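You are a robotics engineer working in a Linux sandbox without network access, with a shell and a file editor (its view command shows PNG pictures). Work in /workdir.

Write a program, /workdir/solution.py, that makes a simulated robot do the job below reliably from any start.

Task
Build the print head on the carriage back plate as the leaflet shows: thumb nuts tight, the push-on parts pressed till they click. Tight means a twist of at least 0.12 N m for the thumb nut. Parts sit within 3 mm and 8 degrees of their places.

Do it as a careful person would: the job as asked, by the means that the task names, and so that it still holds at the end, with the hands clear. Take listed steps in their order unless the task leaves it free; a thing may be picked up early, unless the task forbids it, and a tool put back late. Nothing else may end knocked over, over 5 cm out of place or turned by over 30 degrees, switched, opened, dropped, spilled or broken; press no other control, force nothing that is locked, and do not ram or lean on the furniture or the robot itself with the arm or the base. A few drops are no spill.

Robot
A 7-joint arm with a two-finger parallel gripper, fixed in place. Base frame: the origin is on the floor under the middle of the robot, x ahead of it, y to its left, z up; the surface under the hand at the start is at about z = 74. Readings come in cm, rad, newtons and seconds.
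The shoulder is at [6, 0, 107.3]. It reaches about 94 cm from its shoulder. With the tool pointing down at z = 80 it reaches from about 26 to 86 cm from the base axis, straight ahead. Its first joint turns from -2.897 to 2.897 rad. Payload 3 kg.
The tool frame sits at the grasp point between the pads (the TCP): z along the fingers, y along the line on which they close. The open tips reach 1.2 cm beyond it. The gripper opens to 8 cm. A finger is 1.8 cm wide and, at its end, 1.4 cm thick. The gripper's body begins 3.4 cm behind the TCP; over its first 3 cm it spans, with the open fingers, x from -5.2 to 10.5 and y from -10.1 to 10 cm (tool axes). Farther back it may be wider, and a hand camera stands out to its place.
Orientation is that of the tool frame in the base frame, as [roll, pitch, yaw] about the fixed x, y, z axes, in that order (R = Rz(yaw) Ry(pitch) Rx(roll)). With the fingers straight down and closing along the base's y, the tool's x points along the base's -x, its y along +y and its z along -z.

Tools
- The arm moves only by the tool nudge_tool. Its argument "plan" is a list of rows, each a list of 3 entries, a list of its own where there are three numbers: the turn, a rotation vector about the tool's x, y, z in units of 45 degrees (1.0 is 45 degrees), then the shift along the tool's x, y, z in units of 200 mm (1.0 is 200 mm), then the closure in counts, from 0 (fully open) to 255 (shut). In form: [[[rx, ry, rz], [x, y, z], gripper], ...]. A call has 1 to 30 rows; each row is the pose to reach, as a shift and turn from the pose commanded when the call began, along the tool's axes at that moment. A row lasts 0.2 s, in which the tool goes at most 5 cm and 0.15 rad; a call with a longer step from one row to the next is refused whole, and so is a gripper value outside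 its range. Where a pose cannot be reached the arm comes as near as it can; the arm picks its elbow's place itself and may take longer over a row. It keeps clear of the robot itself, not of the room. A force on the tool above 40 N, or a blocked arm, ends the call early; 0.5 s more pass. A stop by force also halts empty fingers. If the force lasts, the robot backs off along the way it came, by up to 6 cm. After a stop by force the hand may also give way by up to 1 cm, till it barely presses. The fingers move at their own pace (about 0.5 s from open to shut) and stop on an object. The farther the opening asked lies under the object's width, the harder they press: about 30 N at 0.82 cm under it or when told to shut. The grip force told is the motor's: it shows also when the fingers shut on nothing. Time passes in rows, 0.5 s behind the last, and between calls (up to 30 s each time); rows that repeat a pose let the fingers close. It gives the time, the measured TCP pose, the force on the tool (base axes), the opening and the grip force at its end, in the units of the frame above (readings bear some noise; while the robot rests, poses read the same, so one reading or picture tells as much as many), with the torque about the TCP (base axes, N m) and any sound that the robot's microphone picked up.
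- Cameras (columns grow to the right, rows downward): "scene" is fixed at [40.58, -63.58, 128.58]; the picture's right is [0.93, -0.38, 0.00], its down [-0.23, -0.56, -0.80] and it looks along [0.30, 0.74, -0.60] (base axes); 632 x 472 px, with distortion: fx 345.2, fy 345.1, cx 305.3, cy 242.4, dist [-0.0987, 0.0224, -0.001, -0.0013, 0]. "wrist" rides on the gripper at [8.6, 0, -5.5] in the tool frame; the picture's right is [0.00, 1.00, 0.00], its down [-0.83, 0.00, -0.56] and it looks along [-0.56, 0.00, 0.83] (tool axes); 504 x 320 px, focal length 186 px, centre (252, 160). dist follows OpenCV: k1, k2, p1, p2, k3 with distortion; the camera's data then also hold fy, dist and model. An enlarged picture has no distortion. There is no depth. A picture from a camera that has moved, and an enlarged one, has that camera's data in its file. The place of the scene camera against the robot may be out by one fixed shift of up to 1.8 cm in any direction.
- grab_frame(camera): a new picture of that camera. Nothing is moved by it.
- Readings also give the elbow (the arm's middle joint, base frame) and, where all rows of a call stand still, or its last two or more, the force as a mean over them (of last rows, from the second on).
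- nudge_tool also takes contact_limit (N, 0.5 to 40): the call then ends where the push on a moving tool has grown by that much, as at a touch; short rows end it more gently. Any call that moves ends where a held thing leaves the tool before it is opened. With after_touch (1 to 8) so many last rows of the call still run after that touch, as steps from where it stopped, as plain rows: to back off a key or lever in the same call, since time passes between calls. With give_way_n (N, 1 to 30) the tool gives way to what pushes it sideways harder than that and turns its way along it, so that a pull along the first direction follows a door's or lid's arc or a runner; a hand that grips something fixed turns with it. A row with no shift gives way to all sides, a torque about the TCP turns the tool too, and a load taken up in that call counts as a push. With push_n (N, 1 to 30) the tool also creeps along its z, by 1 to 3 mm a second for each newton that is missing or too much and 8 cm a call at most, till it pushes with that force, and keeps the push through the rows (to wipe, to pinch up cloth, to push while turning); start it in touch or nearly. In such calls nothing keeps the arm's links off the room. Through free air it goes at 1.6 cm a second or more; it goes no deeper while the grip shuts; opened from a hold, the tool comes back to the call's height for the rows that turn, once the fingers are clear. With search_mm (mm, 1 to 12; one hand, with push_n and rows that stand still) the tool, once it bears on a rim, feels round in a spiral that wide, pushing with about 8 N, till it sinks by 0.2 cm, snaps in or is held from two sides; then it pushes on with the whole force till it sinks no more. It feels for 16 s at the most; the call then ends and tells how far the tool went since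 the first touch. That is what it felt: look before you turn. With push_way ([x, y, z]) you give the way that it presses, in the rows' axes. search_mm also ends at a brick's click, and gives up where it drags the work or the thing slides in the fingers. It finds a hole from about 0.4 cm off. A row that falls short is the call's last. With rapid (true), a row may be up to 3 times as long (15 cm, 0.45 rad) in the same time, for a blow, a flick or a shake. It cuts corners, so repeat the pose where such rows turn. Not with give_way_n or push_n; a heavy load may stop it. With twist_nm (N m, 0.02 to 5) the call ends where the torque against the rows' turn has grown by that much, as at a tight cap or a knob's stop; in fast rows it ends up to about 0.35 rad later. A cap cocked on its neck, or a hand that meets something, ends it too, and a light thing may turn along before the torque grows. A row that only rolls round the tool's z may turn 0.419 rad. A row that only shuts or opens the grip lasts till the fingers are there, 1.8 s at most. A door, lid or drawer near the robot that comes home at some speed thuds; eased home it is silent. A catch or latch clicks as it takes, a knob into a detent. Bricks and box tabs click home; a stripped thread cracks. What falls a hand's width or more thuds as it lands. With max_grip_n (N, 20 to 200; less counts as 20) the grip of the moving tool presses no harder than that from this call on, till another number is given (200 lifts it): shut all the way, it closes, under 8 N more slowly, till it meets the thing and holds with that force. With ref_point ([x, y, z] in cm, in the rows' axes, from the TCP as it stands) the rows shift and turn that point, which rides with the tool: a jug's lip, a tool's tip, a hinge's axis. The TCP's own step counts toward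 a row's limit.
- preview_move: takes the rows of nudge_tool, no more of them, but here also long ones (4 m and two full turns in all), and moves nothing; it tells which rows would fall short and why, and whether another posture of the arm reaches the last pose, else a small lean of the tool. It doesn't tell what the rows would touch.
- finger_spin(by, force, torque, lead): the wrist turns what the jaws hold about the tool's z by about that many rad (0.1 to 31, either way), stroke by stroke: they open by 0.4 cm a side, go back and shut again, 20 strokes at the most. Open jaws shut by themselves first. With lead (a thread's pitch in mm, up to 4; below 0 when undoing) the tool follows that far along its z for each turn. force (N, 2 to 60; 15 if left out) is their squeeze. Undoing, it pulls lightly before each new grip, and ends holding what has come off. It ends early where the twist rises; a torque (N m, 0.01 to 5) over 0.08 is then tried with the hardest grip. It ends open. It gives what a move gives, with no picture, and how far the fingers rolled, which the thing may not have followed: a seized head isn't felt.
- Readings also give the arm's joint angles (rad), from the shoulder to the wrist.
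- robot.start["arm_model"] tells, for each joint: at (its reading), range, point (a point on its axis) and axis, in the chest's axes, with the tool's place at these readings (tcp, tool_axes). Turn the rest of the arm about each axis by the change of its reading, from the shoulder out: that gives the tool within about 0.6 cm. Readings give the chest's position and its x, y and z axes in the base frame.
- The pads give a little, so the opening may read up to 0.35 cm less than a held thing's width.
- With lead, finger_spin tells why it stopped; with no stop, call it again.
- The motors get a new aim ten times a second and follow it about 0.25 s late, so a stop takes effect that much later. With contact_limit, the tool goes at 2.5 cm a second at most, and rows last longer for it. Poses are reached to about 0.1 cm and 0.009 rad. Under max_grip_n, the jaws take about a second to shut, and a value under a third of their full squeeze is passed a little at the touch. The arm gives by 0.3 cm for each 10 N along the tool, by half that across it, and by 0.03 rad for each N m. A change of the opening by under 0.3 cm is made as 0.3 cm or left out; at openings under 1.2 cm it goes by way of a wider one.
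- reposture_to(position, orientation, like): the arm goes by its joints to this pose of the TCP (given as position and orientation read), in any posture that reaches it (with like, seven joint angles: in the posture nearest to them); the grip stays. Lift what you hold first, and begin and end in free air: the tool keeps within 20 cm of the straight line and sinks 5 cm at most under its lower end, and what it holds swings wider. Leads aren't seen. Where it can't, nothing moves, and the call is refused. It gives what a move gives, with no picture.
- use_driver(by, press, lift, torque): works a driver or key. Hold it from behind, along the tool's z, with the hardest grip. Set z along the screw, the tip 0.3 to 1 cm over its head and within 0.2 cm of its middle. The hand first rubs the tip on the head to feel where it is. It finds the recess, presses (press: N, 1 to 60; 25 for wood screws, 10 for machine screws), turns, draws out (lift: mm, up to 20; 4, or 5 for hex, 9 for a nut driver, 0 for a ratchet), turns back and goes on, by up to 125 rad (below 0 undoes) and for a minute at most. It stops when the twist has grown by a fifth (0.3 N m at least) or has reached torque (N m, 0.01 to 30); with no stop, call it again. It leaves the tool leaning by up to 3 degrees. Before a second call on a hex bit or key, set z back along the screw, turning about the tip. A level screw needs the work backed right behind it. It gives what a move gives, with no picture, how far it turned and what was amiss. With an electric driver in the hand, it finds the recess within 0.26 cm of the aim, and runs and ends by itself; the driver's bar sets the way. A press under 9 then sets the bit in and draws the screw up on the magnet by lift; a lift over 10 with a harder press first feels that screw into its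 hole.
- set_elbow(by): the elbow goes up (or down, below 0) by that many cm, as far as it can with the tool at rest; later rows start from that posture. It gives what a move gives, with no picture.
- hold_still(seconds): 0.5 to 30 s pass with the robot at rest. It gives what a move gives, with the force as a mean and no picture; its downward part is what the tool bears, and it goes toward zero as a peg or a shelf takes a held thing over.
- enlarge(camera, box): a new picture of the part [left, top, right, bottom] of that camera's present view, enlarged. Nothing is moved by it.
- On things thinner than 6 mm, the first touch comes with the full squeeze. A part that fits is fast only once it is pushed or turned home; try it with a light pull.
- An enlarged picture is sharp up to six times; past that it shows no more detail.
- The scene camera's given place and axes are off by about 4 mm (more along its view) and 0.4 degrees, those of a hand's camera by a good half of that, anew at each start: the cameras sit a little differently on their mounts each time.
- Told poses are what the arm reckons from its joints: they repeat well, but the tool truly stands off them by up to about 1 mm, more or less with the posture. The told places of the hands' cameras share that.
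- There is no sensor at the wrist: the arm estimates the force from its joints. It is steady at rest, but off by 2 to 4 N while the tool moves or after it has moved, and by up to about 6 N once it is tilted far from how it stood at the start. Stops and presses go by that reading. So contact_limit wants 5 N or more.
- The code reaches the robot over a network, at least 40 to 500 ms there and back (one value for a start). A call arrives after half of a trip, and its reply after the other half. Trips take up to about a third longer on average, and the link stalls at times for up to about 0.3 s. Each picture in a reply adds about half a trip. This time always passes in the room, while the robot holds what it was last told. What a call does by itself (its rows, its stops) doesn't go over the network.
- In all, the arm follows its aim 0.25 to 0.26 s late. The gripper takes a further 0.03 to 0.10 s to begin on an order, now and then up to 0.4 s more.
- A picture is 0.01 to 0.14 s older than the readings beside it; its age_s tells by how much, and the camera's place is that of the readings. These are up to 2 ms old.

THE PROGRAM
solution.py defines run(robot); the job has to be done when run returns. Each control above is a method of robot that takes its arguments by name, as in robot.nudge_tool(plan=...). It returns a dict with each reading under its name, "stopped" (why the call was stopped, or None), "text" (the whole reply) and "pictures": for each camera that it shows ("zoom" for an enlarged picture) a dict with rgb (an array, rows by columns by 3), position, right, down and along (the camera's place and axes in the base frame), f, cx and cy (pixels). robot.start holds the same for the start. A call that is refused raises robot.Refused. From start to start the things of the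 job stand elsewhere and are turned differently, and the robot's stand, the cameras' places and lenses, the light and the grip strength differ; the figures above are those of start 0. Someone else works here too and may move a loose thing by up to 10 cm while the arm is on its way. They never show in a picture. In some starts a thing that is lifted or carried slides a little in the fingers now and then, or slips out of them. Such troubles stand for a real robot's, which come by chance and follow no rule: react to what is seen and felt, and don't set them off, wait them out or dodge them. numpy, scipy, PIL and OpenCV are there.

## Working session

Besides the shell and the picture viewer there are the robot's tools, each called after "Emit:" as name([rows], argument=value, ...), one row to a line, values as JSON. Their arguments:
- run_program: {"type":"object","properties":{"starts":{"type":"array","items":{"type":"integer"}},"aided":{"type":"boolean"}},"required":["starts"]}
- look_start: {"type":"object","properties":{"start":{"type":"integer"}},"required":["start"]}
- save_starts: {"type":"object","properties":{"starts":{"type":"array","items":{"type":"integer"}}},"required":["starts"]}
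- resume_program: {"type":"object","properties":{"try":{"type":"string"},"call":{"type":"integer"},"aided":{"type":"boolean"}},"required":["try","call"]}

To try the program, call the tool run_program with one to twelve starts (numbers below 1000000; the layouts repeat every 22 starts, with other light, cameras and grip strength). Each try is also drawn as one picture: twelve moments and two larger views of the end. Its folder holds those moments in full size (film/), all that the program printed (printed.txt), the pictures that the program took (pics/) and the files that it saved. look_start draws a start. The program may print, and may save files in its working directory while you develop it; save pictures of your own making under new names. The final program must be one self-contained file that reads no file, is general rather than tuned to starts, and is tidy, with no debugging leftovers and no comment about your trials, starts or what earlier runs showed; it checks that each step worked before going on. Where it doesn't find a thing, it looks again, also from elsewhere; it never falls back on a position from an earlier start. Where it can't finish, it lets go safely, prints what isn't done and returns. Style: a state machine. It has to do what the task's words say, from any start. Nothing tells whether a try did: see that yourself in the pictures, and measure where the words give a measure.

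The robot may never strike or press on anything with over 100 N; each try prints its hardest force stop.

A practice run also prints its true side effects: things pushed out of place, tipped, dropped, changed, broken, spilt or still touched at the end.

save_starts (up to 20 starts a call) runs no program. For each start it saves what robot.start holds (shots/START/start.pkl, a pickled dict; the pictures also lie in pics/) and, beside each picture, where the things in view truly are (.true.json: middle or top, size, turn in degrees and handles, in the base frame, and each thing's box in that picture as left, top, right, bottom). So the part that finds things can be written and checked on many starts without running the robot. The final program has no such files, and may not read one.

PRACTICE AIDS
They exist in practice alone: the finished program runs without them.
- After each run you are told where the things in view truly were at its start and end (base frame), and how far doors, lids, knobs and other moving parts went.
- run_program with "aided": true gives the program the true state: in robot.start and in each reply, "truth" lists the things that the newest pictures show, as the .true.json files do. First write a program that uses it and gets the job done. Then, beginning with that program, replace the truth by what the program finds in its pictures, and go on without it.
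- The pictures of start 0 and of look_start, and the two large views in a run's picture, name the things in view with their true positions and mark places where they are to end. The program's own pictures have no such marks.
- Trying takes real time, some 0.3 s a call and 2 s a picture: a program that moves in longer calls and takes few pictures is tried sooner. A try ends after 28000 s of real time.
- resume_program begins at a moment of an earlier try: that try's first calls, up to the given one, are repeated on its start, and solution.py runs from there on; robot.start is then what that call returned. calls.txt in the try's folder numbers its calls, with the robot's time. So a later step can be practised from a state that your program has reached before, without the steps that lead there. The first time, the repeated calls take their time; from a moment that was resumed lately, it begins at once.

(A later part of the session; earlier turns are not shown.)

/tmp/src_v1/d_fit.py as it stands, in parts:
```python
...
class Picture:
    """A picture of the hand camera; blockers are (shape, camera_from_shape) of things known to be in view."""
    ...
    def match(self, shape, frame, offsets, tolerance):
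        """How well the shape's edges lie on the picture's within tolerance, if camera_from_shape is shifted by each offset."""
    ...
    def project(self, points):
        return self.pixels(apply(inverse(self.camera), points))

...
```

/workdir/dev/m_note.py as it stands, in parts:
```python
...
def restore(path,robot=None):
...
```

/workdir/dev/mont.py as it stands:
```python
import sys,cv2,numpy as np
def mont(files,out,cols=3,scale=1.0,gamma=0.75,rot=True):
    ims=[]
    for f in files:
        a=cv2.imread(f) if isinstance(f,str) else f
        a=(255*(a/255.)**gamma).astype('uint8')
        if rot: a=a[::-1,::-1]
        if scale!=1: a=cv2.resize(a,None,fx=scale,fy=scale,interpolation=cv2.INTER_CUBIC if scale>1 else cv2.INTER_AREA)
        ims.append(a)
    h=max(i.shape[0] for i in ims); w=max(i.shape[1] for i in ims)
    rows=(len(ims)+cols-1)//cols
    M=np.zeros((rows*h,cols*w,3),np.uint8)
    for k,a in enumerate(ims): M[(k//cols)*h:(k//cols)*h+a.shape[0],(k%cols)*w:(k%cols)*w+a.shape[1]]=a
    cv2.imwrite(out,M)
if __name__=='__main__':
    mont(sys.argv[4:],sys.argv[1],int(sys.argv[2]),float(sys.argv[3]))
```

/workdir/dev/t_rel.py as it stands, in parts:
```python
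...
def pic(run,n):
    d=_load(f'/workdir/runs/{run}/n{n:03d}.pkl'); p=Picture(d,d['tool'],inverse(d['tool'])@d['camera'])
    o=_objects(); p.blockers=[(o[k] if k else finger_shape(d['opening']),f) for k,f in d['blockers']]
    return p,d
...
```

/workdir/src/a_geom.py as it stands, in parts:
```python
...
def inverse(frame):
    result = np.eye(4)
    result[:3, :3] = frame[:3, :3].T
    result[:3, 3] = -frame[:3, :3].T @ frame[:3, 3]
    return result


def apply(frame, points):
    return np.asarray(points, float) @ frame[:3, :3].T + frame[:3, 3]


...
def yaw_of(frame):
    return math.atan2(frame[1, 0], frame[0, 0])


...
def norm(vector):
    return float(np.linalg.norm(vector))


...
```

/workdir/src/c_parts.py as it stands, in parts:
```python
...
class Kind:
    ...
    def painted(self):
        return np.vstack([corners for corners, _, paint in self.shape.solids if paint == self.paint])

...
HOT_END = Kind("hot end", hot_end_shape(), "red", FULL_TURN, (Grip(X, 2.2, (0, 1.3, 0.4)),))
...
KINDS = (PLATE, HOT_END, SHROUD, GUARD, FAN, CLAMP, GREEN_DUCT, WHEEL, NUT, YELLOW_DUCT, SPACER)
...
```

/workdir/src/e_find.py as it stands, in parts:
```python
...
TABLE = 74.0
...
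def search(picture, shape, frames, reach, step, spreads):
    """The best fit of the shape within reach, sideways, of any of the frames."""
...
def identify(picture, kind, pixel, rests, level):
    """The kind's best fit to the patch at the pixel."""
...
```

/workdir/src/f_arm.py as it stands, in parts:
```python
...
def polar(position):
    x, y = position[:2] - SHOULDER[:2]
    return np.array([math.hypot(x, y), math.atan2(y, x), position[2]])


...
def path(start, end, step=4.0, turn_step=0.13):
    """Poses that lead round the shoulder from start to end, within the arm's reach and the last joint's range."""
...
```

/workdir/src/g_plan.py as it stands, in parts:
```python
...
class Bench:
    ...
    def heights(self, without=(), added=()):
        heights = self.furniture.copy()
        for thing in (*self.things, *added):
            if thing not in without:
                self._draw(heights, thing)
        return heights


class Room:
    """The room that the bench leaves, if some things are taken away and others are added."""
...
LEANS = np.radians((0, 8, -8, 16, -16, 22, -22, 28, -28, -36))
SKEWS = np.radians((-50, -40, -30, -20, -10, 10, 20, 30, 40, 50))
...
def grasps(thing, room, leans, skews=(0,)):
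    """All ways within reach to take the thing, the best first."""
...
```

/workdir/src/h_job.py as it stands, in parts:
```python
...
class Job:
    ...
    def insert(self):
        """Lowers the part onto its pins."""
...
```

```bash
cd /workdir && r=runs/020_start5; dev/lg 020_start5 "^788 base" 44 130 | grep -v "^[0-9]* over\|base front"; grep -n "#8[5-9]\|#9[0-3]" $r/log.txt | cut -c1-170; python3 dev/mont.py /tmp/m.png 3 1.1 $r/n086.jpg $r/n090.jpg $r/n092.jpg $r/n093.jpg $r/n094.jpg $r/n095.jpg
```

```text
793 lower 1.43 of 1.30 [.08 -.01 1.43 .002 -.010 .004] [-.70 1.30 1.00]  row 11: touch
795 nudge 1.41 [.08 -.01 1.41 .004 .000 .003] [-.60 .60 5.60]  
796 held 0.86 [.00 .00 .00 -.000 .001 -.000] [.03 .01 .00] #100
801 lower 1.40 of 1.30 [.05 .02 1.40 .002 -.003 .003] [-1.80 -1.90 -.20]  row 8: touch
804 nudge 1.38 [.04 .00 1.38 .004 -.008 .005] [-1.30 1.30 5.80]  
805 held 0.86 [-.00 -.00 -.00 .000 .000 .000] [.03 .01 .00] #102
809 lower 1.41 of 1.30 [.04 .03 1.41 .000 -.008 -.004] [-.30 -.10 -1.20]  row 10: touch
812 nudge 1.40 [.04 -.00 1.40 .002 .000 -.004] [-.50 2.10 4.60]  
813 held 0.85 [-.00 -.00 .00 .000 .000 .000] [.03 .01 .00] #104
817 lower 1.38 of 1.30 [.03 .00 1.38 -.002 -.002 -.004] [-.50 .00 -.20]  row 9: touch
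820 nudge 1.40 [.01 .00 1.40 -.002 -.005 -.004] [-.80 .60 4.70]  
827 held 0.88 [-.01 .00 .01 -.000 .001 -.000] [.03 .01 .00] #106
830 set down [60.55 24.51 75.59] False 1.81 0.01 [-.30 1.10 3.80] [-.00 -.00 1.00]
834 approach hot end [62.29 25.32 75.08] seat 0.43 0.00 0 1.40
840 gripped 2.06 31.00 [.02 .00 .02 -.003 .002 .002]
846 held 0.85 [.03 .01 -.04 .000 -.001 -.003] [.03 .01 .00] #108
852 lower 0.02 of 1.30 [.04 .01 .02 -.002 -.002 .003] [-1.10 .90 5.70]  
855 CHECK hot end 0.82 [816.00] [.08 .05 .06 .002 -.013 -.001] #111
855 approach clamp [62.05 -14.69 74.47] right -0.33 -0.87 0 0.40
871 gripped 4.46 30.60 [-.07 -.01 -.03 -.002 .001 .003]
877 held 0.81 [-.03 .00 .11 .000 .005 -.003] [.02 .01 .01] #113
880 set down [62.55 -11.49 76.49] True 1.69 0.20 [-.60 .30 -.50] [.00 .41 .91]
882 approach clamp [62.62 -11.69 75.29] seat -0.98 0.00 0 1.40
887 approach clamp [64.36 -14.34 75.29] seat -0.99 0.00 0 1.40
896 gripped 4.42 30.70 [-.04 -.00 .01 -.000 .004 .005]
900 held 0.64 [-.03 .01 -.54 .001 -.081 -.006] [.02 .02 .01] #117
904 lower 2.37 of 1.20 [.24 .07 2.37 .003 -.009 .003] [-.80 -.50 4.00]  row 7: touch
906 nudge 2.33 [.28 .04 2.33 .003 -.012 .001] [.30 -.30 5.20]  
907 held 0.49 [.12 .00 -.23 -.001 -.006 .004] [.03 .03 .01] #119
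907 held 0.53 [.27 .00 -.79 .001 .360 -.001] [.04 .02 .01] #120
912 held 0.42 [.08 .00 -.21 .001 -.007 -.000] [.02 .03 .01] #121
217:717 base back plate 0.00 [.00] [-.24 -.24 .00 .000 .000 .000] #85
218:717 CHECK thumb nut 0.96 [141.00] [-.00 .04 .10 .001 -.002 -.000] #86
219:722 base front plate 0.88 [637.00] [-.04 .07 .05 .000 -.000 .009] #87
222:726 close look 0.86 [-.04 .00 .04 .001 -.001 .002] #88
239:736 scan [74.63 20.31 74.00] [('hot end', [75.3, 17.2, 75.1], 0.81), ('fan', [75.3, 12.2, 74.5], 0.78)] [('guard', [75.0, 12.0], 0.57)] #89
242:741 close look 0.82 [-.01 .04 -.00 .000 -.000 .002] #90
244:751 held 0.50 [.10 -.00 -.35 .000 .024 -.007] [.08 .03 .00] #91
245:751 held 0.57 [.73 -.02 .06 .000 .512 -.002] [.06 .03 .00] #92
249:759 close look 0.62 [.83 .45 .00 .000 -.001 .099] #93
```

View /tmp/m.png

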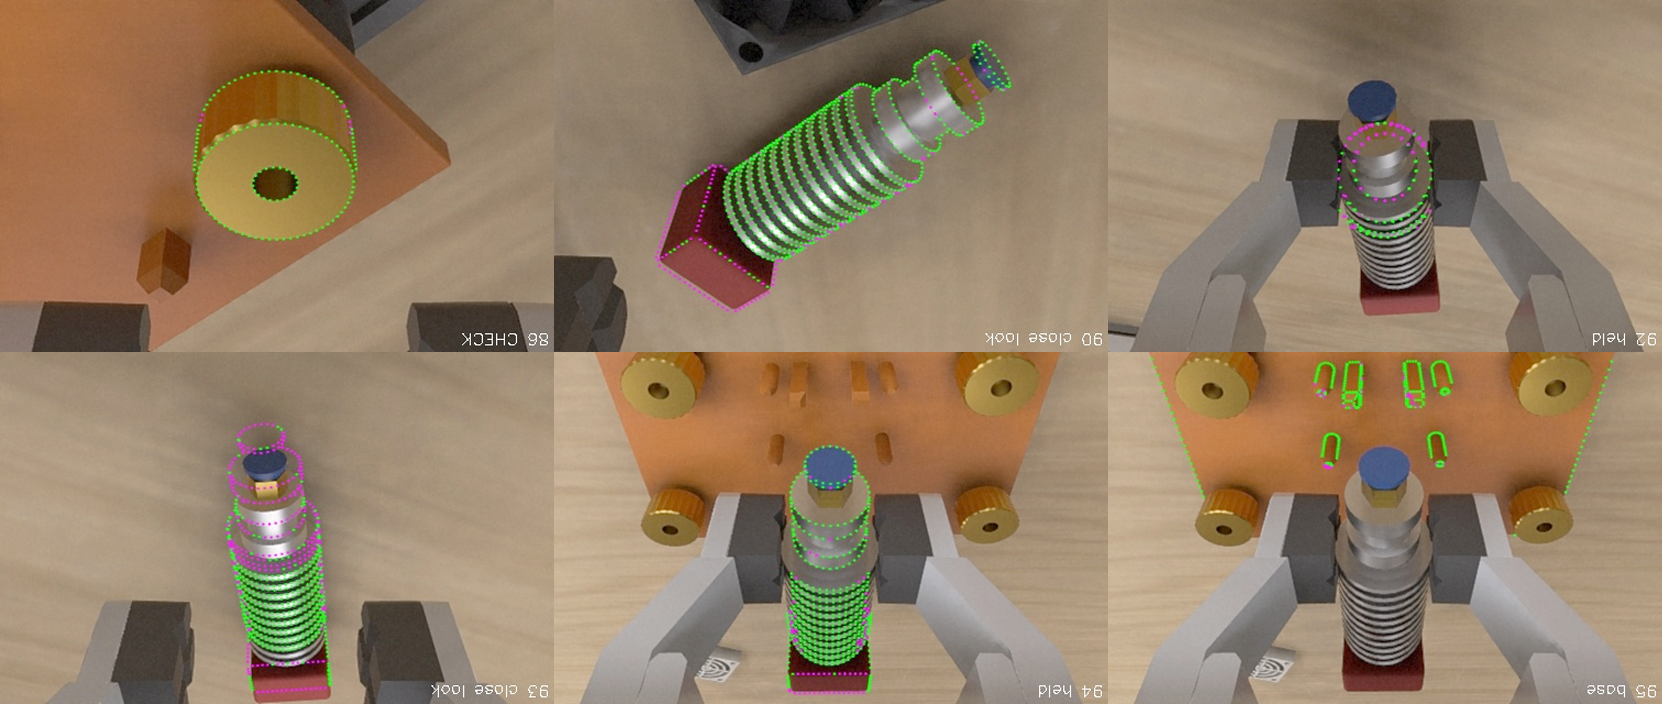

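```bash
cd /workdir && grep "hot end" runs/020_start8/log.txt | grep -v scan | cut -c1-120; cat > /tmp/t.py <<'EOF'
exec(open('/workdir/dev/t_rel.py').read())
ims=[]
import re
def nums(run,pat): return [int(l.split('#')[-1]) for l in open(f'runs/{run}/log.txt') if re.search(pat,l) and '#' in l]
a=nums('020_start8','CHECK hot end')[0]; b=nums('020_start2','CHECK hot end')[0]
for run,n in (('020_start5',88),('020_start5',90),('020_start5',107),('020_start5',111),('020_start8',a),('020_start8',a-4)):
    p,d=pic(run,n); ims.append(cv2.resize((255*(p.rgb[::-1,::-1,::-1]/255.)**0.7).astype('u1'),None,fx=1.5,fy=1.5,interpolation=cv2.INTER_CUBIC))
cv2.imwrite('/tmp/m.png',np.vstack([np.hstack(ims[i:i+2]) for i in (0,2,4)]))
EOF
python3 /tmp/t.py
```

```text
610 approach hot end [70.82 6.35 75.08] shift 0.67 -0.28 0 0.60
627 approach hot end [61.47 -6.38 75.08] seat -0.12 0.00 0 1.40
642 CHECK hot end 0.87 [762.00] [-.00 .00 -.05 -.003 -.001 .003] #87
```

View /tmp/m.png

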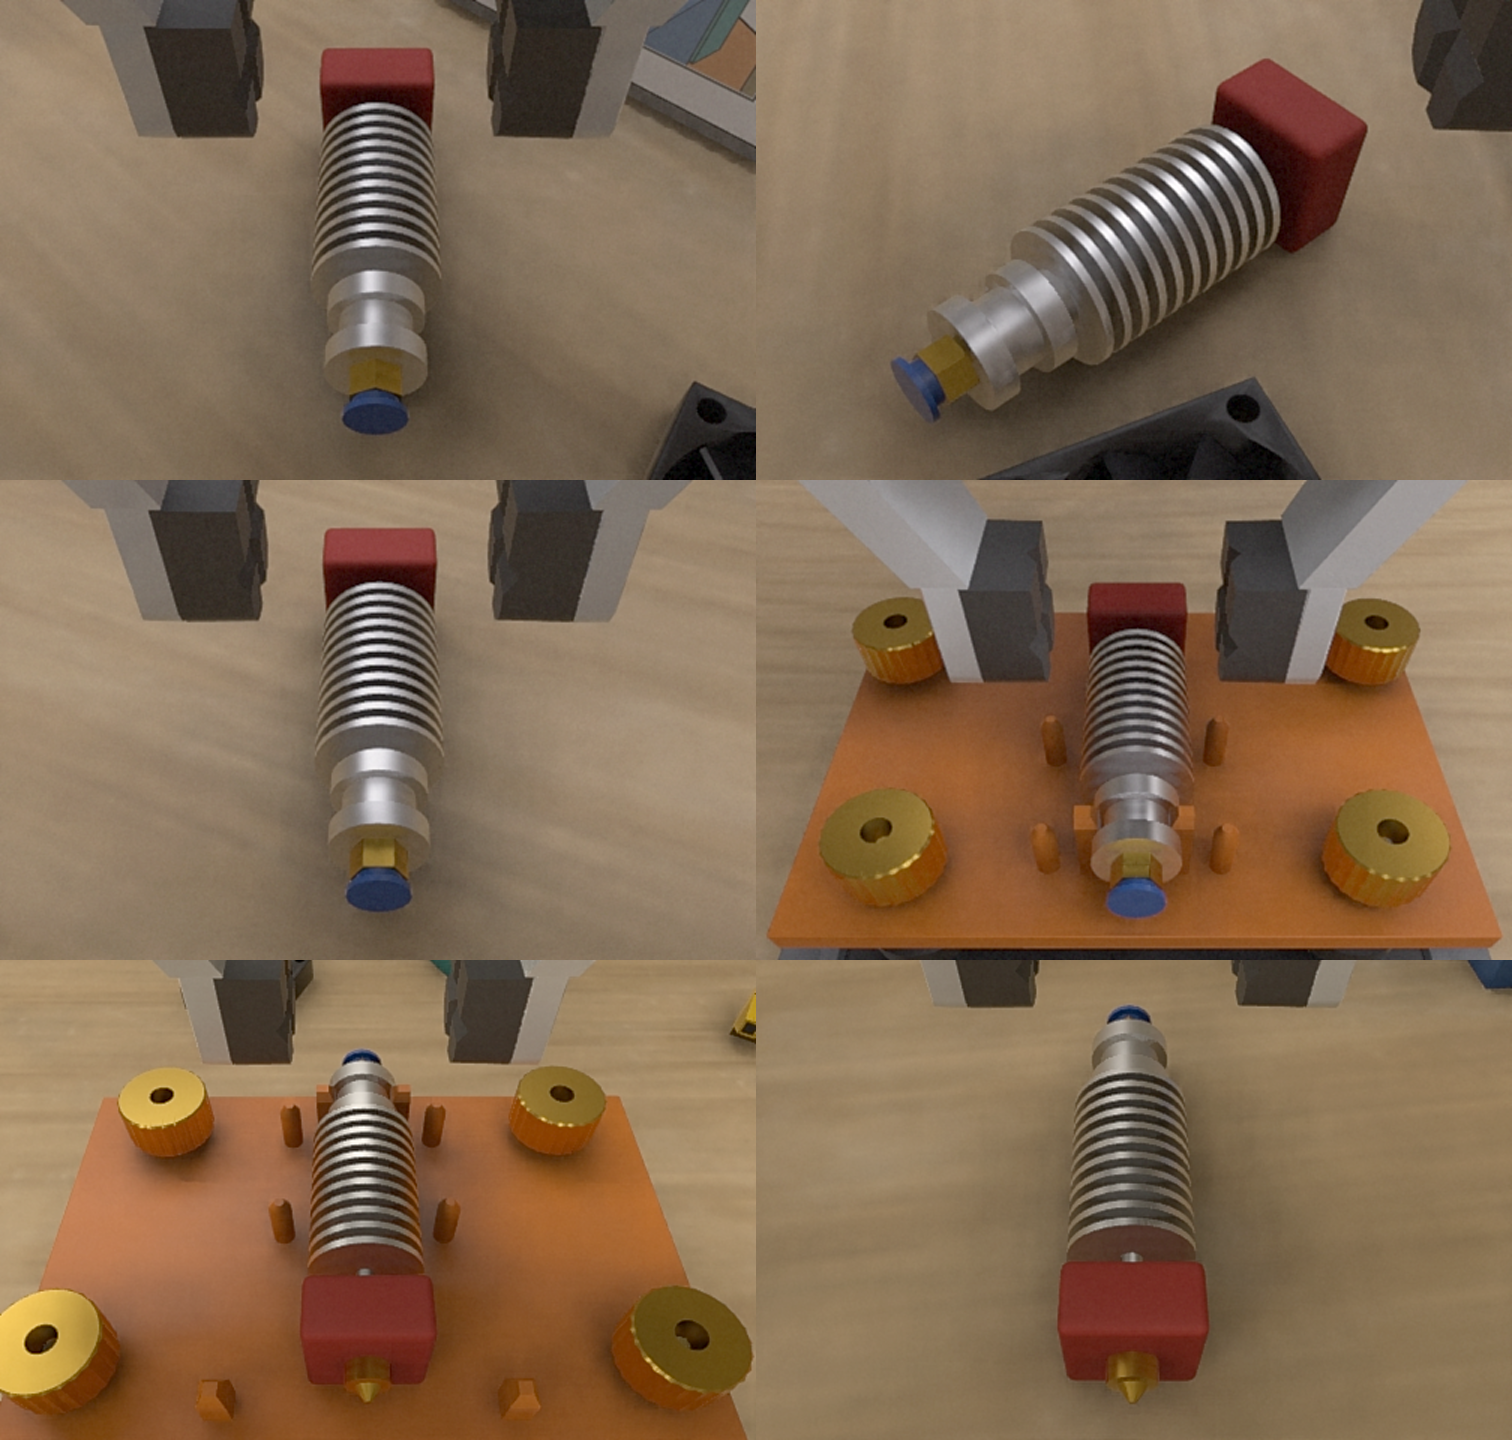

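```bash
cd /workdir && r=runs/020_start5; sed -n '/^855 approach clamp/,$p' $r/log.txt | grep -v "^--\|over\|base front\|nudge" | cut -c1-150 | head -40;  python3 dev/mont.py /tmp/m.png 3 1.1 $r/n113.jpg $r/n114.jpg $r/n115.jpg $r/n116.jpg $r/n117.jpg $r/n120.jpg
```

```text
855 approach clamp [62.05 -14.69 74.47] right -0.33 -0.87 0 0.40
865 close look 0.89 [-.01 -.00 .08 -.001 -.001 .008] #112
871 gripped 4.46 30.60 [-.07 -.01 -.03 -.002 .001 .003]
877 held 0.81 [-.03 .00 .11 .000 .005 -.003] [.02 .01 .01] #113
880 set down [62.55 -11.49 76.49] True 1.69 0.20 [-.60 .30 -.50] [.00 .41 .91]
882 approach clamp [62.62 -11.69 75.29] seat -0.98 0.00 0 1.40
884 close look 0.16 [.78 -.60 .00 -.000 -.000 -.004] #114
887 scan [62.62 -11.69 74.00] [('clamp', [64.4, -14.3, 75.3], 0.65)] [] #115
887 approach clamp [64.36 -14.34 75.29] seat -0.99 0.00 0 1.40
891 close look 0.49 [.09 -.04 -.00 .000 -.000 .003] #116
896 gripped 4.42 30.70 [-.04 -.00 .01 -.000 .004 .005]
900 held 0.64 [-.03 .01 -.54 .001 -.081 -.006] [.02 .02 .01] #117
904 lower 2.37 of 1.20 [.24 .07 2.37 .003 -.009 .003] [-.80 -.50 4.00]  row 7: touch
907 held 0.49 [.12 .00 -.23 -.001 -.006 .004] [.03 .03 .01] #119
907 held 0.53 [.27 .00 -.79 .001 .360 -.001] [.04 .02 .01] #120
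912 held 0.42 [.08 .00 -.21 .001 -.007 -.000] [.02 .03 .01] #121
912 held 0.46 [.08 .00 -.27 .000 -.035 -.000] [.03 .03 .01] #122
915 set down [62.55 -11.49 76.32] True 1.80 0.56 [-1.60 .60 .90] [.00 -.09 1.00]
917 approach clamp [62.55 -11.44 75.29] seat -0.20 0.00 0 1.40
918 close look 0.52 [-.24 .05 .04 -.002 -.002 -.002] #123
924 gripped 4.42 30.30 [-.01 .07 -.01 .002 .003 .001]
927 held 0.55 [.07 .00 -.22 -.001 .049 .001] [.02 .02 .01] #124
927 held 0.57 [.24 .01 -.60 -.001 .338 .001] [.05 .03 .01] #125
931 held 0.30 [-.01 -.00 .11 -.000 -.019 .001] [.03 .02 .04] #126
931 held 0.53 [-.17 -.00 .38 -.001 -.293 .001] [.02 .02 .01] #127
934 set down [62.55 -11.49 76.34] True 1.80 0.81 [-1.00 2.10 .40] [-.00 .33 .94]
936 approach clamp [62.35 -11.50 75.29] seat -0.20 0.00 0 1.40
938 close look 0.55 [.17 -.05 .01 -.001 -.001 -.002] #128
943 gripped 4.42 31.20 [-.03 .02 -.02 .001 .002 .003]
946 held 0.51 [-.02 .00 -.47 .000 .009 -.001] [.02 .02 .01] #129
946 held 0.67 [.10 .00 -.76 -.001 .271 .000] [.02 .01 .01] #130
951 held 0.37 [-.02 -.00 -.05 .001 -.075 -.002] [.02 .02 .02] #131
951 held 0.55 [-.20 .00 .03 -.000 -.356 -.002] [.03 .03 .01] #132
954 set down [62.55 -11.49 76.15] True 1.87 0.64 [-.50 1.20 .00] [.00 -.09 1.00]
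957 approach clamp [62.70 -11.47 75.29] seat -0.20 0.00 0 1.40
958 close look 0.51 [-.03 .05 .03 -.002 -.003 .000] #133
964 gripped 4.42 30.80 [-.01 -.03 .02 .001 -.002 -.005]
967 held 0.43 [.01 -.00 .00 .001 -.007 -.001] [.01 .02 .01] #134
967 held 0.66 [.19 .00 -.86 .002 .271 -.002] [.03 .02 .01] #135
972 held 0.34 [-.03 -.00 .06 .001 -.033 -.001] [.03 .02 .03] #136
```

View /tmp/m.png

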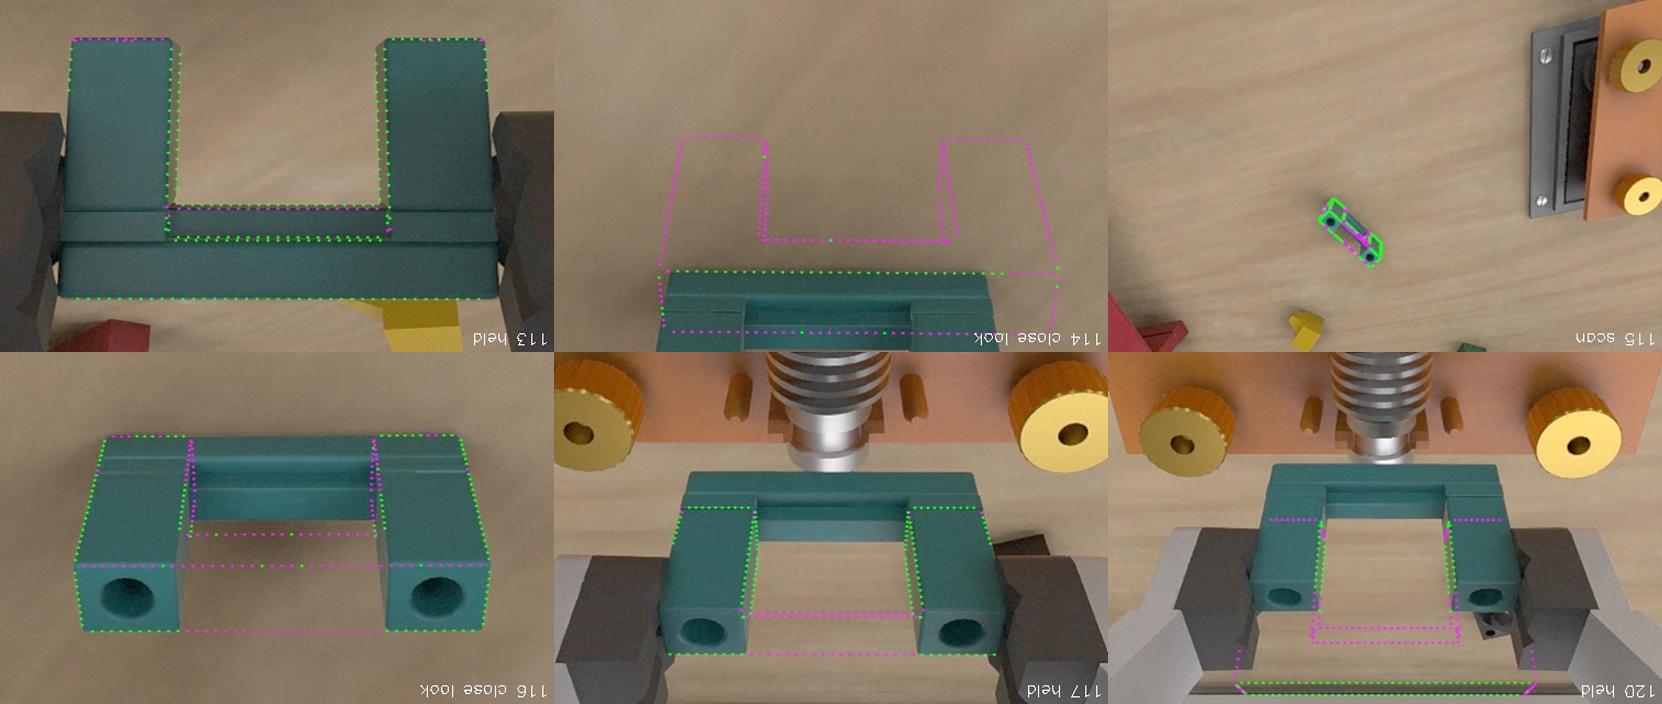

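```bash
cd /workdir && cat > /tmp/t.py <<'EOF'
exec(open('/workdir/dev/t_rel.py').read())
import collections
S=collections.defaultdict(list); H=collections.defaultdict(list); C=collections.defaultdict(list)
for f in glob.glob('runs/017*/log.txt')+glob.glob('runs/02*/log.txt'):
    for l in open(f):
        m=re.match(r'\d+ approach ([a-z ]+) \[',l)
        if m: k=m.group(1)
        m=re.match(r'\d+ (close look|held|CHECK [a-z ]+) ([\d.]+)',l)
        if m and not (k=='clamp' and ('017' in f or 'start5' in f)): {'c':S,'h':H,'C':C}[m.group(1)[0]][k].append(float(m.group(2)))
for k in S: print(k,*[f'{n}:{sorted(D[k])[:5]} med {np.median(D[k]):.2f} n{len(D[k])}' for n,D in (('look',S),('held',H),('check',C))],sep='\n    ')
n=max(int(f.split('state')[1][:-2]) for f in glob.glob('runs/020_start10/state*.z'))
j=restore(f'/workdir/runs/020_start10/state{n}.z')
t=[t for t in j.bench.loose if t.kind is HOT_END][0]; room=Room(j.bench,[t]); print(n,t.middle,yaw_of(t.frame),polar(t.middle))
for sk in ((0,),SKEWS):
    for g in sorted(grasps(t,room,LEANS,sk),key=lambda g:-g.room)[:5]: print(round(g.heading,2),round(g.lean,2),round(g.skew,2),round(g.room,2))
im=cv2.applyColorMap((np.sqrt(j.bench.heights()/30)*255).astype('u1'),cv2.COLORMAP_TURBO)[::-1][120:480,130:560]
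sc=cv2.imread('runs/020_start10/film/11_679s.png') if 0 else cv2.imread(sorted(glob.glob('runs/020_start10/film/*'))[-1])
cv2.imwrite('/tmp/m.png',np.hstack([cv2.resize(im,None,fx=1.5,fy=1.5),cv2.resize(sc,(int(sc.shape[1]*540/sc.shape[0]),540))]))
EOF
python3 /tmp/t.py
```

```text
spacer
    look:[0.02, 0.03, 0.66, 0.71, 0.86] med 0.92 n55
    held:[0.83, 0.83, 0.92, 0.96, 0.96] med 1.00 n54
    check:[0.66, 0.66, 0.76, 0.76, 0.77] med 0.84 n55
wheel
    look:[0.87, 0.88, 0.9, 0.91, 0.91] med 0.93 n52
    held:[0.93, 0.94, 0.95, 0.95, 0.95] med 0.97 n53
    check:[0.91, 0.93, 0.93, 0.93, 0.94] med 0.96 n59
front plate
    look:[0.86, 0.88, 0.88, 0.89, 0.9] med 0.91 n12
    held:[0.8, 0.81, 0.81, 0.81, 0.83] med 0.83 n12
    check:[0.81, 0.82, 0.83, 0.85, 0.85] med 0.85 n12
thumb nut
    look:[0.43, 0.44, 0.45, 0.5, 0.52] med 0.88 n57
    held:[0.63, 0.75, 0.77, 0.84, 0.86] med 0.99 n55
    check:[0.69, 0.79, 0.79, 0.81, 0.82] med 0.91 n51
hot end
    look:[0.62, 0.77, 0.77, 0.78, 0.78] med 0.82 n16
    held:[0.49, 0.5, 0.54, 0.57, 0.59] med 0.83 n23
    check:[0.79, 0.8, 0.82, 0.84, 0.84] med 0.84 n10
shroud
    look:[0.8, 0.86, 0.87, 0.88, 0.89] med 0.88 n7
    held:[0.69, 0.71, 0.74, 0.75, 0.84] med 0.75 n7
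    check:[0.86, 0.87, 0.91, 0.91] med 0.89 n4
clamp
    look:[0.2, 0.22, 0.73, 0.75, 0.77] med 0.84 n20
    held:[0.71, 0.75, 0.76, 0.76, 0.79] med 0.86 n17
    check:[0.83, 0.9, 0.91, 0.92] med 0.91 n4
yellow duct
    look:[0.93, 0.95, 0.96, 0.96] med 0.95 n4
    held:[0.74, 0.84, 0.84, 0.89] med 0.84 n4
    check:[0.94, 0.94, 0.94, 0.95] med 0.94 n4
green duct
    look:[0.88, 0.97, 0.99, 0.99, 0.99] med 0.99 n6
    held:[0.92, 0.97, 0.97, 1.0, 1.0] med 0.98 n6
    check:[0.95, 0.96, 0.97, 0.99] med 0.96 n4
fan
    look:[0.91, 0.92, 0.92, 0.93, 0.93] med 0.93 n7
    held:[0.87, 0.88, 0.91, 0.91, 0.91] med 0.91 n7
    check:[0.79, 0.8, 0.81, 0.84, 0.84] med 0.85 n16
guard
    look:[0.94, 0.95, 0.95, 0.95, 0.95] med 0.95 n5
    held:[0.92, 0.92, 0.93, 0.94, 0.96] med 0.93 n5
    check:[0.95, 0.96, 0.96, 0.96] med 0.96 n4
344 [30.02 78.78 75.08] -1.3752696611481867 [82.36  1.27 75.08]
-2.25 -0.63 0.7 -3.31
-2.07 -0.63 0.87 -3.31
1.07 0.49 0.87 -3.32
-2.07 -0.49 0.87 -3.32
0.72 0.49 0.52 -3.46
```

View /tmp/m.png

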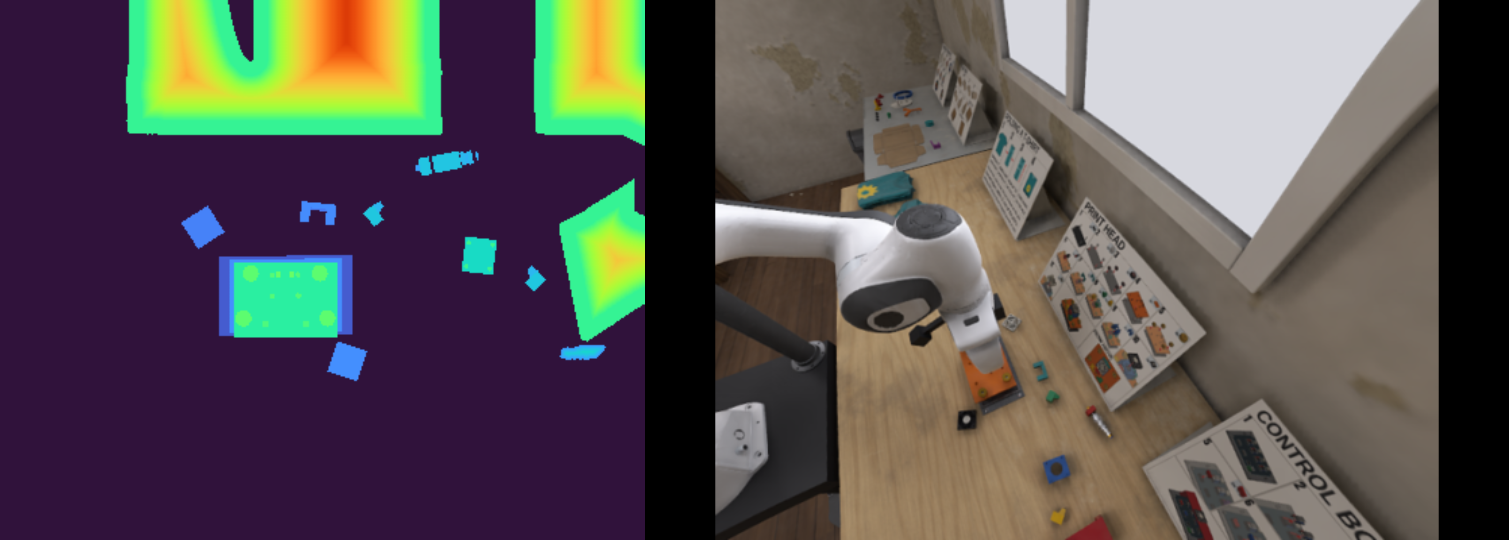

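```bash
cd /workdir && cat > /tmp/t.py <<'EOF'
import glob,re,sys
sys.path.insert(0,'dev')
L=[]
for f in glob.glob('runs/017*/log.txt')+glob.glob('runs/02*/log.txt'):
    for l in open(f):
        m=re.match(r'\d+ approach ([a-z ]+) \[',l)
        if m: k=m.group(1)
        m=re.match(r'\d+ (close look|held|CHECK [a-z ]+) ([\d.]+)',l)
        if m and k in('thumb nut','spacer') and .3<float(m.group(2))<.72: L.append((float(m.group(2)),f[:-7]+'n%03d.jpg'%int(l.split('#')[-1]),l[:70]))
L.sort()
for x in L: print(x)
import subprocess; subprocess.run(['python3','dev/mont.py','/tmp/m.png','4','0.8']+[x[1] for x in L[:12]])
EOF
python3 /tmp/t.py
```

```text
(0.43, 'runs/017_start6/n067.jpg', '300 close look 0.43 [-.23 -.02 .02 -.000 -.001 -.000] #67\n')
(0.44, 'runs/017_start6/n069.jpg', '307 close look 0.44 [-.14 .06 .02 -.000 -.001 -.000] #69\n')
(0.45, 'runs/017_start6/n081.jpg', '361 close look 0.45 [.04 -.18 .01 -.000 -.001 -.000] #81\n')
(0.5, 'runs/017_start6/n088.jpg', '403 close look 0.50 [-.16 -.09 .01 -.000 -.000 -.000] #88\n')
(0.52, 'runs/017_start1/n073.jpg', '385 close look 0.52 [-.04 .07 .00 -.000 .000 -.000] #73\n')
(0.56, 'runs/017_start6/n071.jpg', '314 close look 0.56 [.04 .05 .04 .001 .000 .000] #71\n')
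(0.56, 'runs/020_start2/n076.jpg', '522 close look 0.56 [-.02 -.06 .01 .000 -.000 -.000] #76\n')
(0.59, 'runs/017_start6/n090.jpg', '421 close look 0.59 [.07 .08 .04 .001 .000 -.000] #90\n')
(0.63, 'runs/017_start1/n074.jpg', '397 held 0.63 [-.03 .00 .06 .000 .008 .000] [.04 .02 .01] #74\n')
(0.63, 'runs/017_start6/n076.jpg', '333 close look 0.63 [.07 -.06 .05 -.001 -.002 -.001] #76\n')
(0.66, 'runs/017_start6/n009.jpg', '55 close look 0.66 [-.21 -.04 .03 -.000 -.001 -.000] #9\n')
(0.66, 'runs/017_start9/n023.jpg', '127 CHECK spacer 0.66 [93.00] [.04 -.01 .05 .001 .004 -.000] #23\n')
(0.66, 'runs/017_start9/n030.jpg', '167 CHECK spacer 0.66 [92.00] [.04 .00 .05 -.003 .003 .000] #30\n')
(0.66, 'runs/017_start9/n066.jpg', '331 close look 0.66 [-.11 .08 .05 .001 .002 -.000] #66\n')
(0.68, 'runs/017_start6/n083.jpg', '377 close look 0.68 [.05 .07 .05 .001 .000 -.000] #83\n')
(0.69, 'runs/020_start10/n070.jpg', '451 CHECK thumb nut 0.69 [140.00] [.12 -.05 -.01 -.006 .008 -.000] #70')
(0.71, 'runs/017_start6/n032.jpg', '146 close look 0.71 [.13 .03 .03 -.001 -.000 -.000] #32\n')
```

View /tmp/m.png

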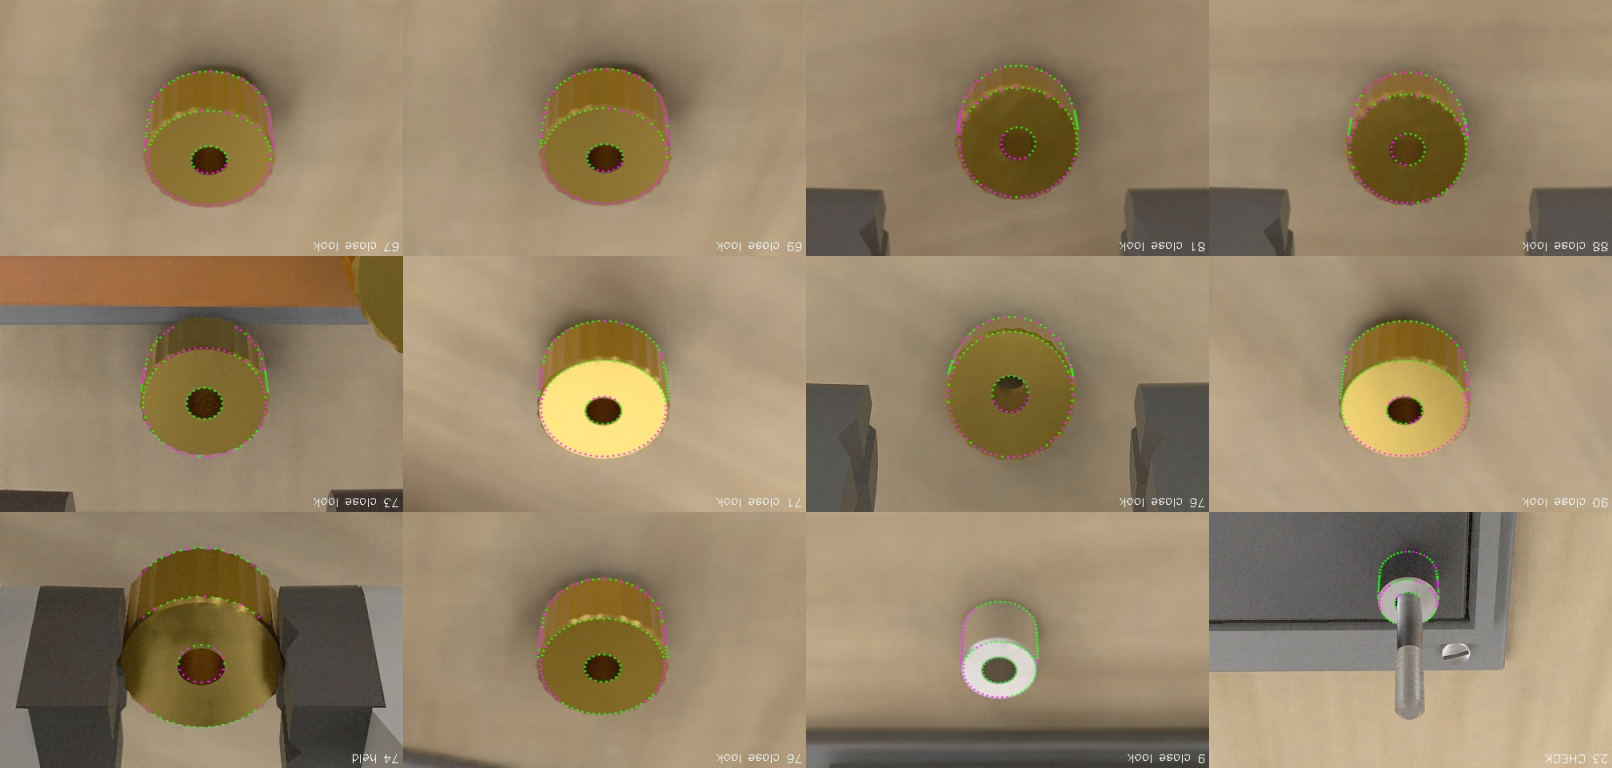

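```bash
cd /workdir && cat > /tmp/t.py <<'EOF'
exec(open('/workdir/dev/t_rel.py').read())
import collections
K={k.name:k for k in KINDS}; R=collections.defaultdict(list)
for f in sorted(glob.glob('runs/017_start[619]/log.txt')+glob.glob('runs/020_start[25]/log.txt')):
    run=f.split('/')[1]; cnt=collections.Counter()
    for l in open(f):
        m=re.match(r'\d+ close look ([\d.]+)',l)
        if not m or float(m.group(1))<.4: continue
        n=int(l.split('#')[-1]); p,d=pic(run,n); name,fr=d['things'][0]; kind=K[name]; cnt[name]+=1
        if cnt[name]>(8 if name=='thumb nut' else 2 if name!='clamp' else 4): continue
        scale=p.focal/norm(fr[:3,3]-p.camera[:3,3]); s=min(1,26/scale)
        im=cv2.resize(p.rgb,None,fx=s,fy=s,interpolation=cv2.INTER_AREA)
        q=Picture(dict(rgb=im,f=d['f']*s,cx=d['cx']*s,cy=d['cy']*s),p.tool,inverse(p.tool)@p.camera,p.blockers)
        fit=search(q,kind.shape,[fr],0.3,0.08,(0.5,0.5,0.04,0.005,0.005,0.2))
        px=q.project(apply(fr,kind.painted.mean(0)))
        others=[round(identify(q,kind,px,[r],TABLE).share,2) for r in kind.rests]
        R[name].append((round(fit.share,2),float(m.group(1)),others,run[4:].replace('start',''),n))
for k,v in R.items():
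    print(k)
    for x in sorted(v)[:6]: print('   ',x)
EOF
python3 /tmp/t.py
```

```text
spacer
    (0.77, 0.91, [0.77, 0.52], '5', 14)
    (0.81, 0.93, [0.82, 0.57], '1', 10)
    (0.82, 0.91, [0.82, 0.47], '2', 14)
    (0.82, 0.91, [0.82, 0.51], '5', 9)
    (0.83, 0.9, [0.83, 0.53], '9', 9)
    (0.86, 0.66, [0.86, 0.62], '6', 9)
wheel
    (0.88, 0.92, [0.88, 0.61], '9', 31)
    (0.88, 0.94, [0.84, 0.51], '6', 44)
    (0.88, 0.94, [0.88, 0.43], '1', 32)
    (0.9, 0.94, [0.87, 0.43], '6', 39)
    (0.91, 0.93, [0.91, 0.56], '2', 29)
    (0.91, 0.94, [0.91, 0.44], '9', 36)
front plate
    (0.9, 0.89, [0.88], '6', 62)
    (0.9, 0.9, [0.9], '1', 53)
    (0.91, 0.9, [0.89], '2', 52)
    (0.91, 0.91, [0.9], '5', 62)
    (0.92, 0.92, [0.91], '9', 56)
thumb nut
    (0.71, 0.56, [0.7, 0.35, 0.71], '2', 76)
    (0.77, 0.5, [0.77, 0.35, 0.74], '6', 88)
    (0.8, 0.52, [0.81, 0.44, 0.58], '1', 73)
    (0.81, 0.44, [0.82, 0.5, 0.53], '6', 69)
    (0.82, 0.81, [0.81, 0.57, 0.56], '1', 63)
    (0.83, 0.43, [0.83, 0.49, 0.52], '6', 67)
hot end
    (0.77, 0.78, [0.77], '6', 98)
    (0.79, 0.86, [0.8], '5', 88)
    (0.8, 0.78, [0.78], '1', 81)
    (0.84, 0.82, [0.84], '5', 90)
    (0.84, 0.87, [0.84], '2', 84)
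    (0.85, 0.85, [0.84], '6', 101)
clamp
    (0.51, 0.49, [0.5, 0.9, 0.28, 0.39], '1', 90)
    (0.56, 0.49, [0.55, 0.41, 0.32, 0.8], '5', 116)
    (0.63, 0.52, [0.62, 0.38, 0.29, 0.87], '5', 123)
    (0.63, 0.55, [0.63, 0.36, 0.34, 0.85], '5', 128)
    (0.75, 0.89, [0.27, 0.75, 0.61, 0.28], '2', 91)
    (0.76, 0.87, [0.64, 0.76, 0.49, 0.29], '1', 88)
shroud
    (0.85, 0.8, [0.83, 0.43, 0.25, 0.3], '2', 122)
    (0.92, 0.89, [0.74, 0.39, 0.33, 0.29], '6', 96)
yellow duct
    (0.93, 0.93, [0.93, 0.93, 0.43, 0.86, 0.81, 0.44], '2', 110)
green duct
    (0.99, 1.0, [0.99, 0.78, 0.39, 0.79, 0.78, 0.45], '2', 115)
    (1.0, 0.99, [1.0, 1.0, 0.48, 0.92, 0.85, 0.47], '2', 117)
fan
    (0.95, 0.93, [0.96, 0.31, 0.95], '2', 127)
guard
    (0.95, 0.94, [0.95, 0.27, 0.93], '2', 138)
    (0.97, 0.95, [0.97, 0.31, 0.96], '2', 140)
```

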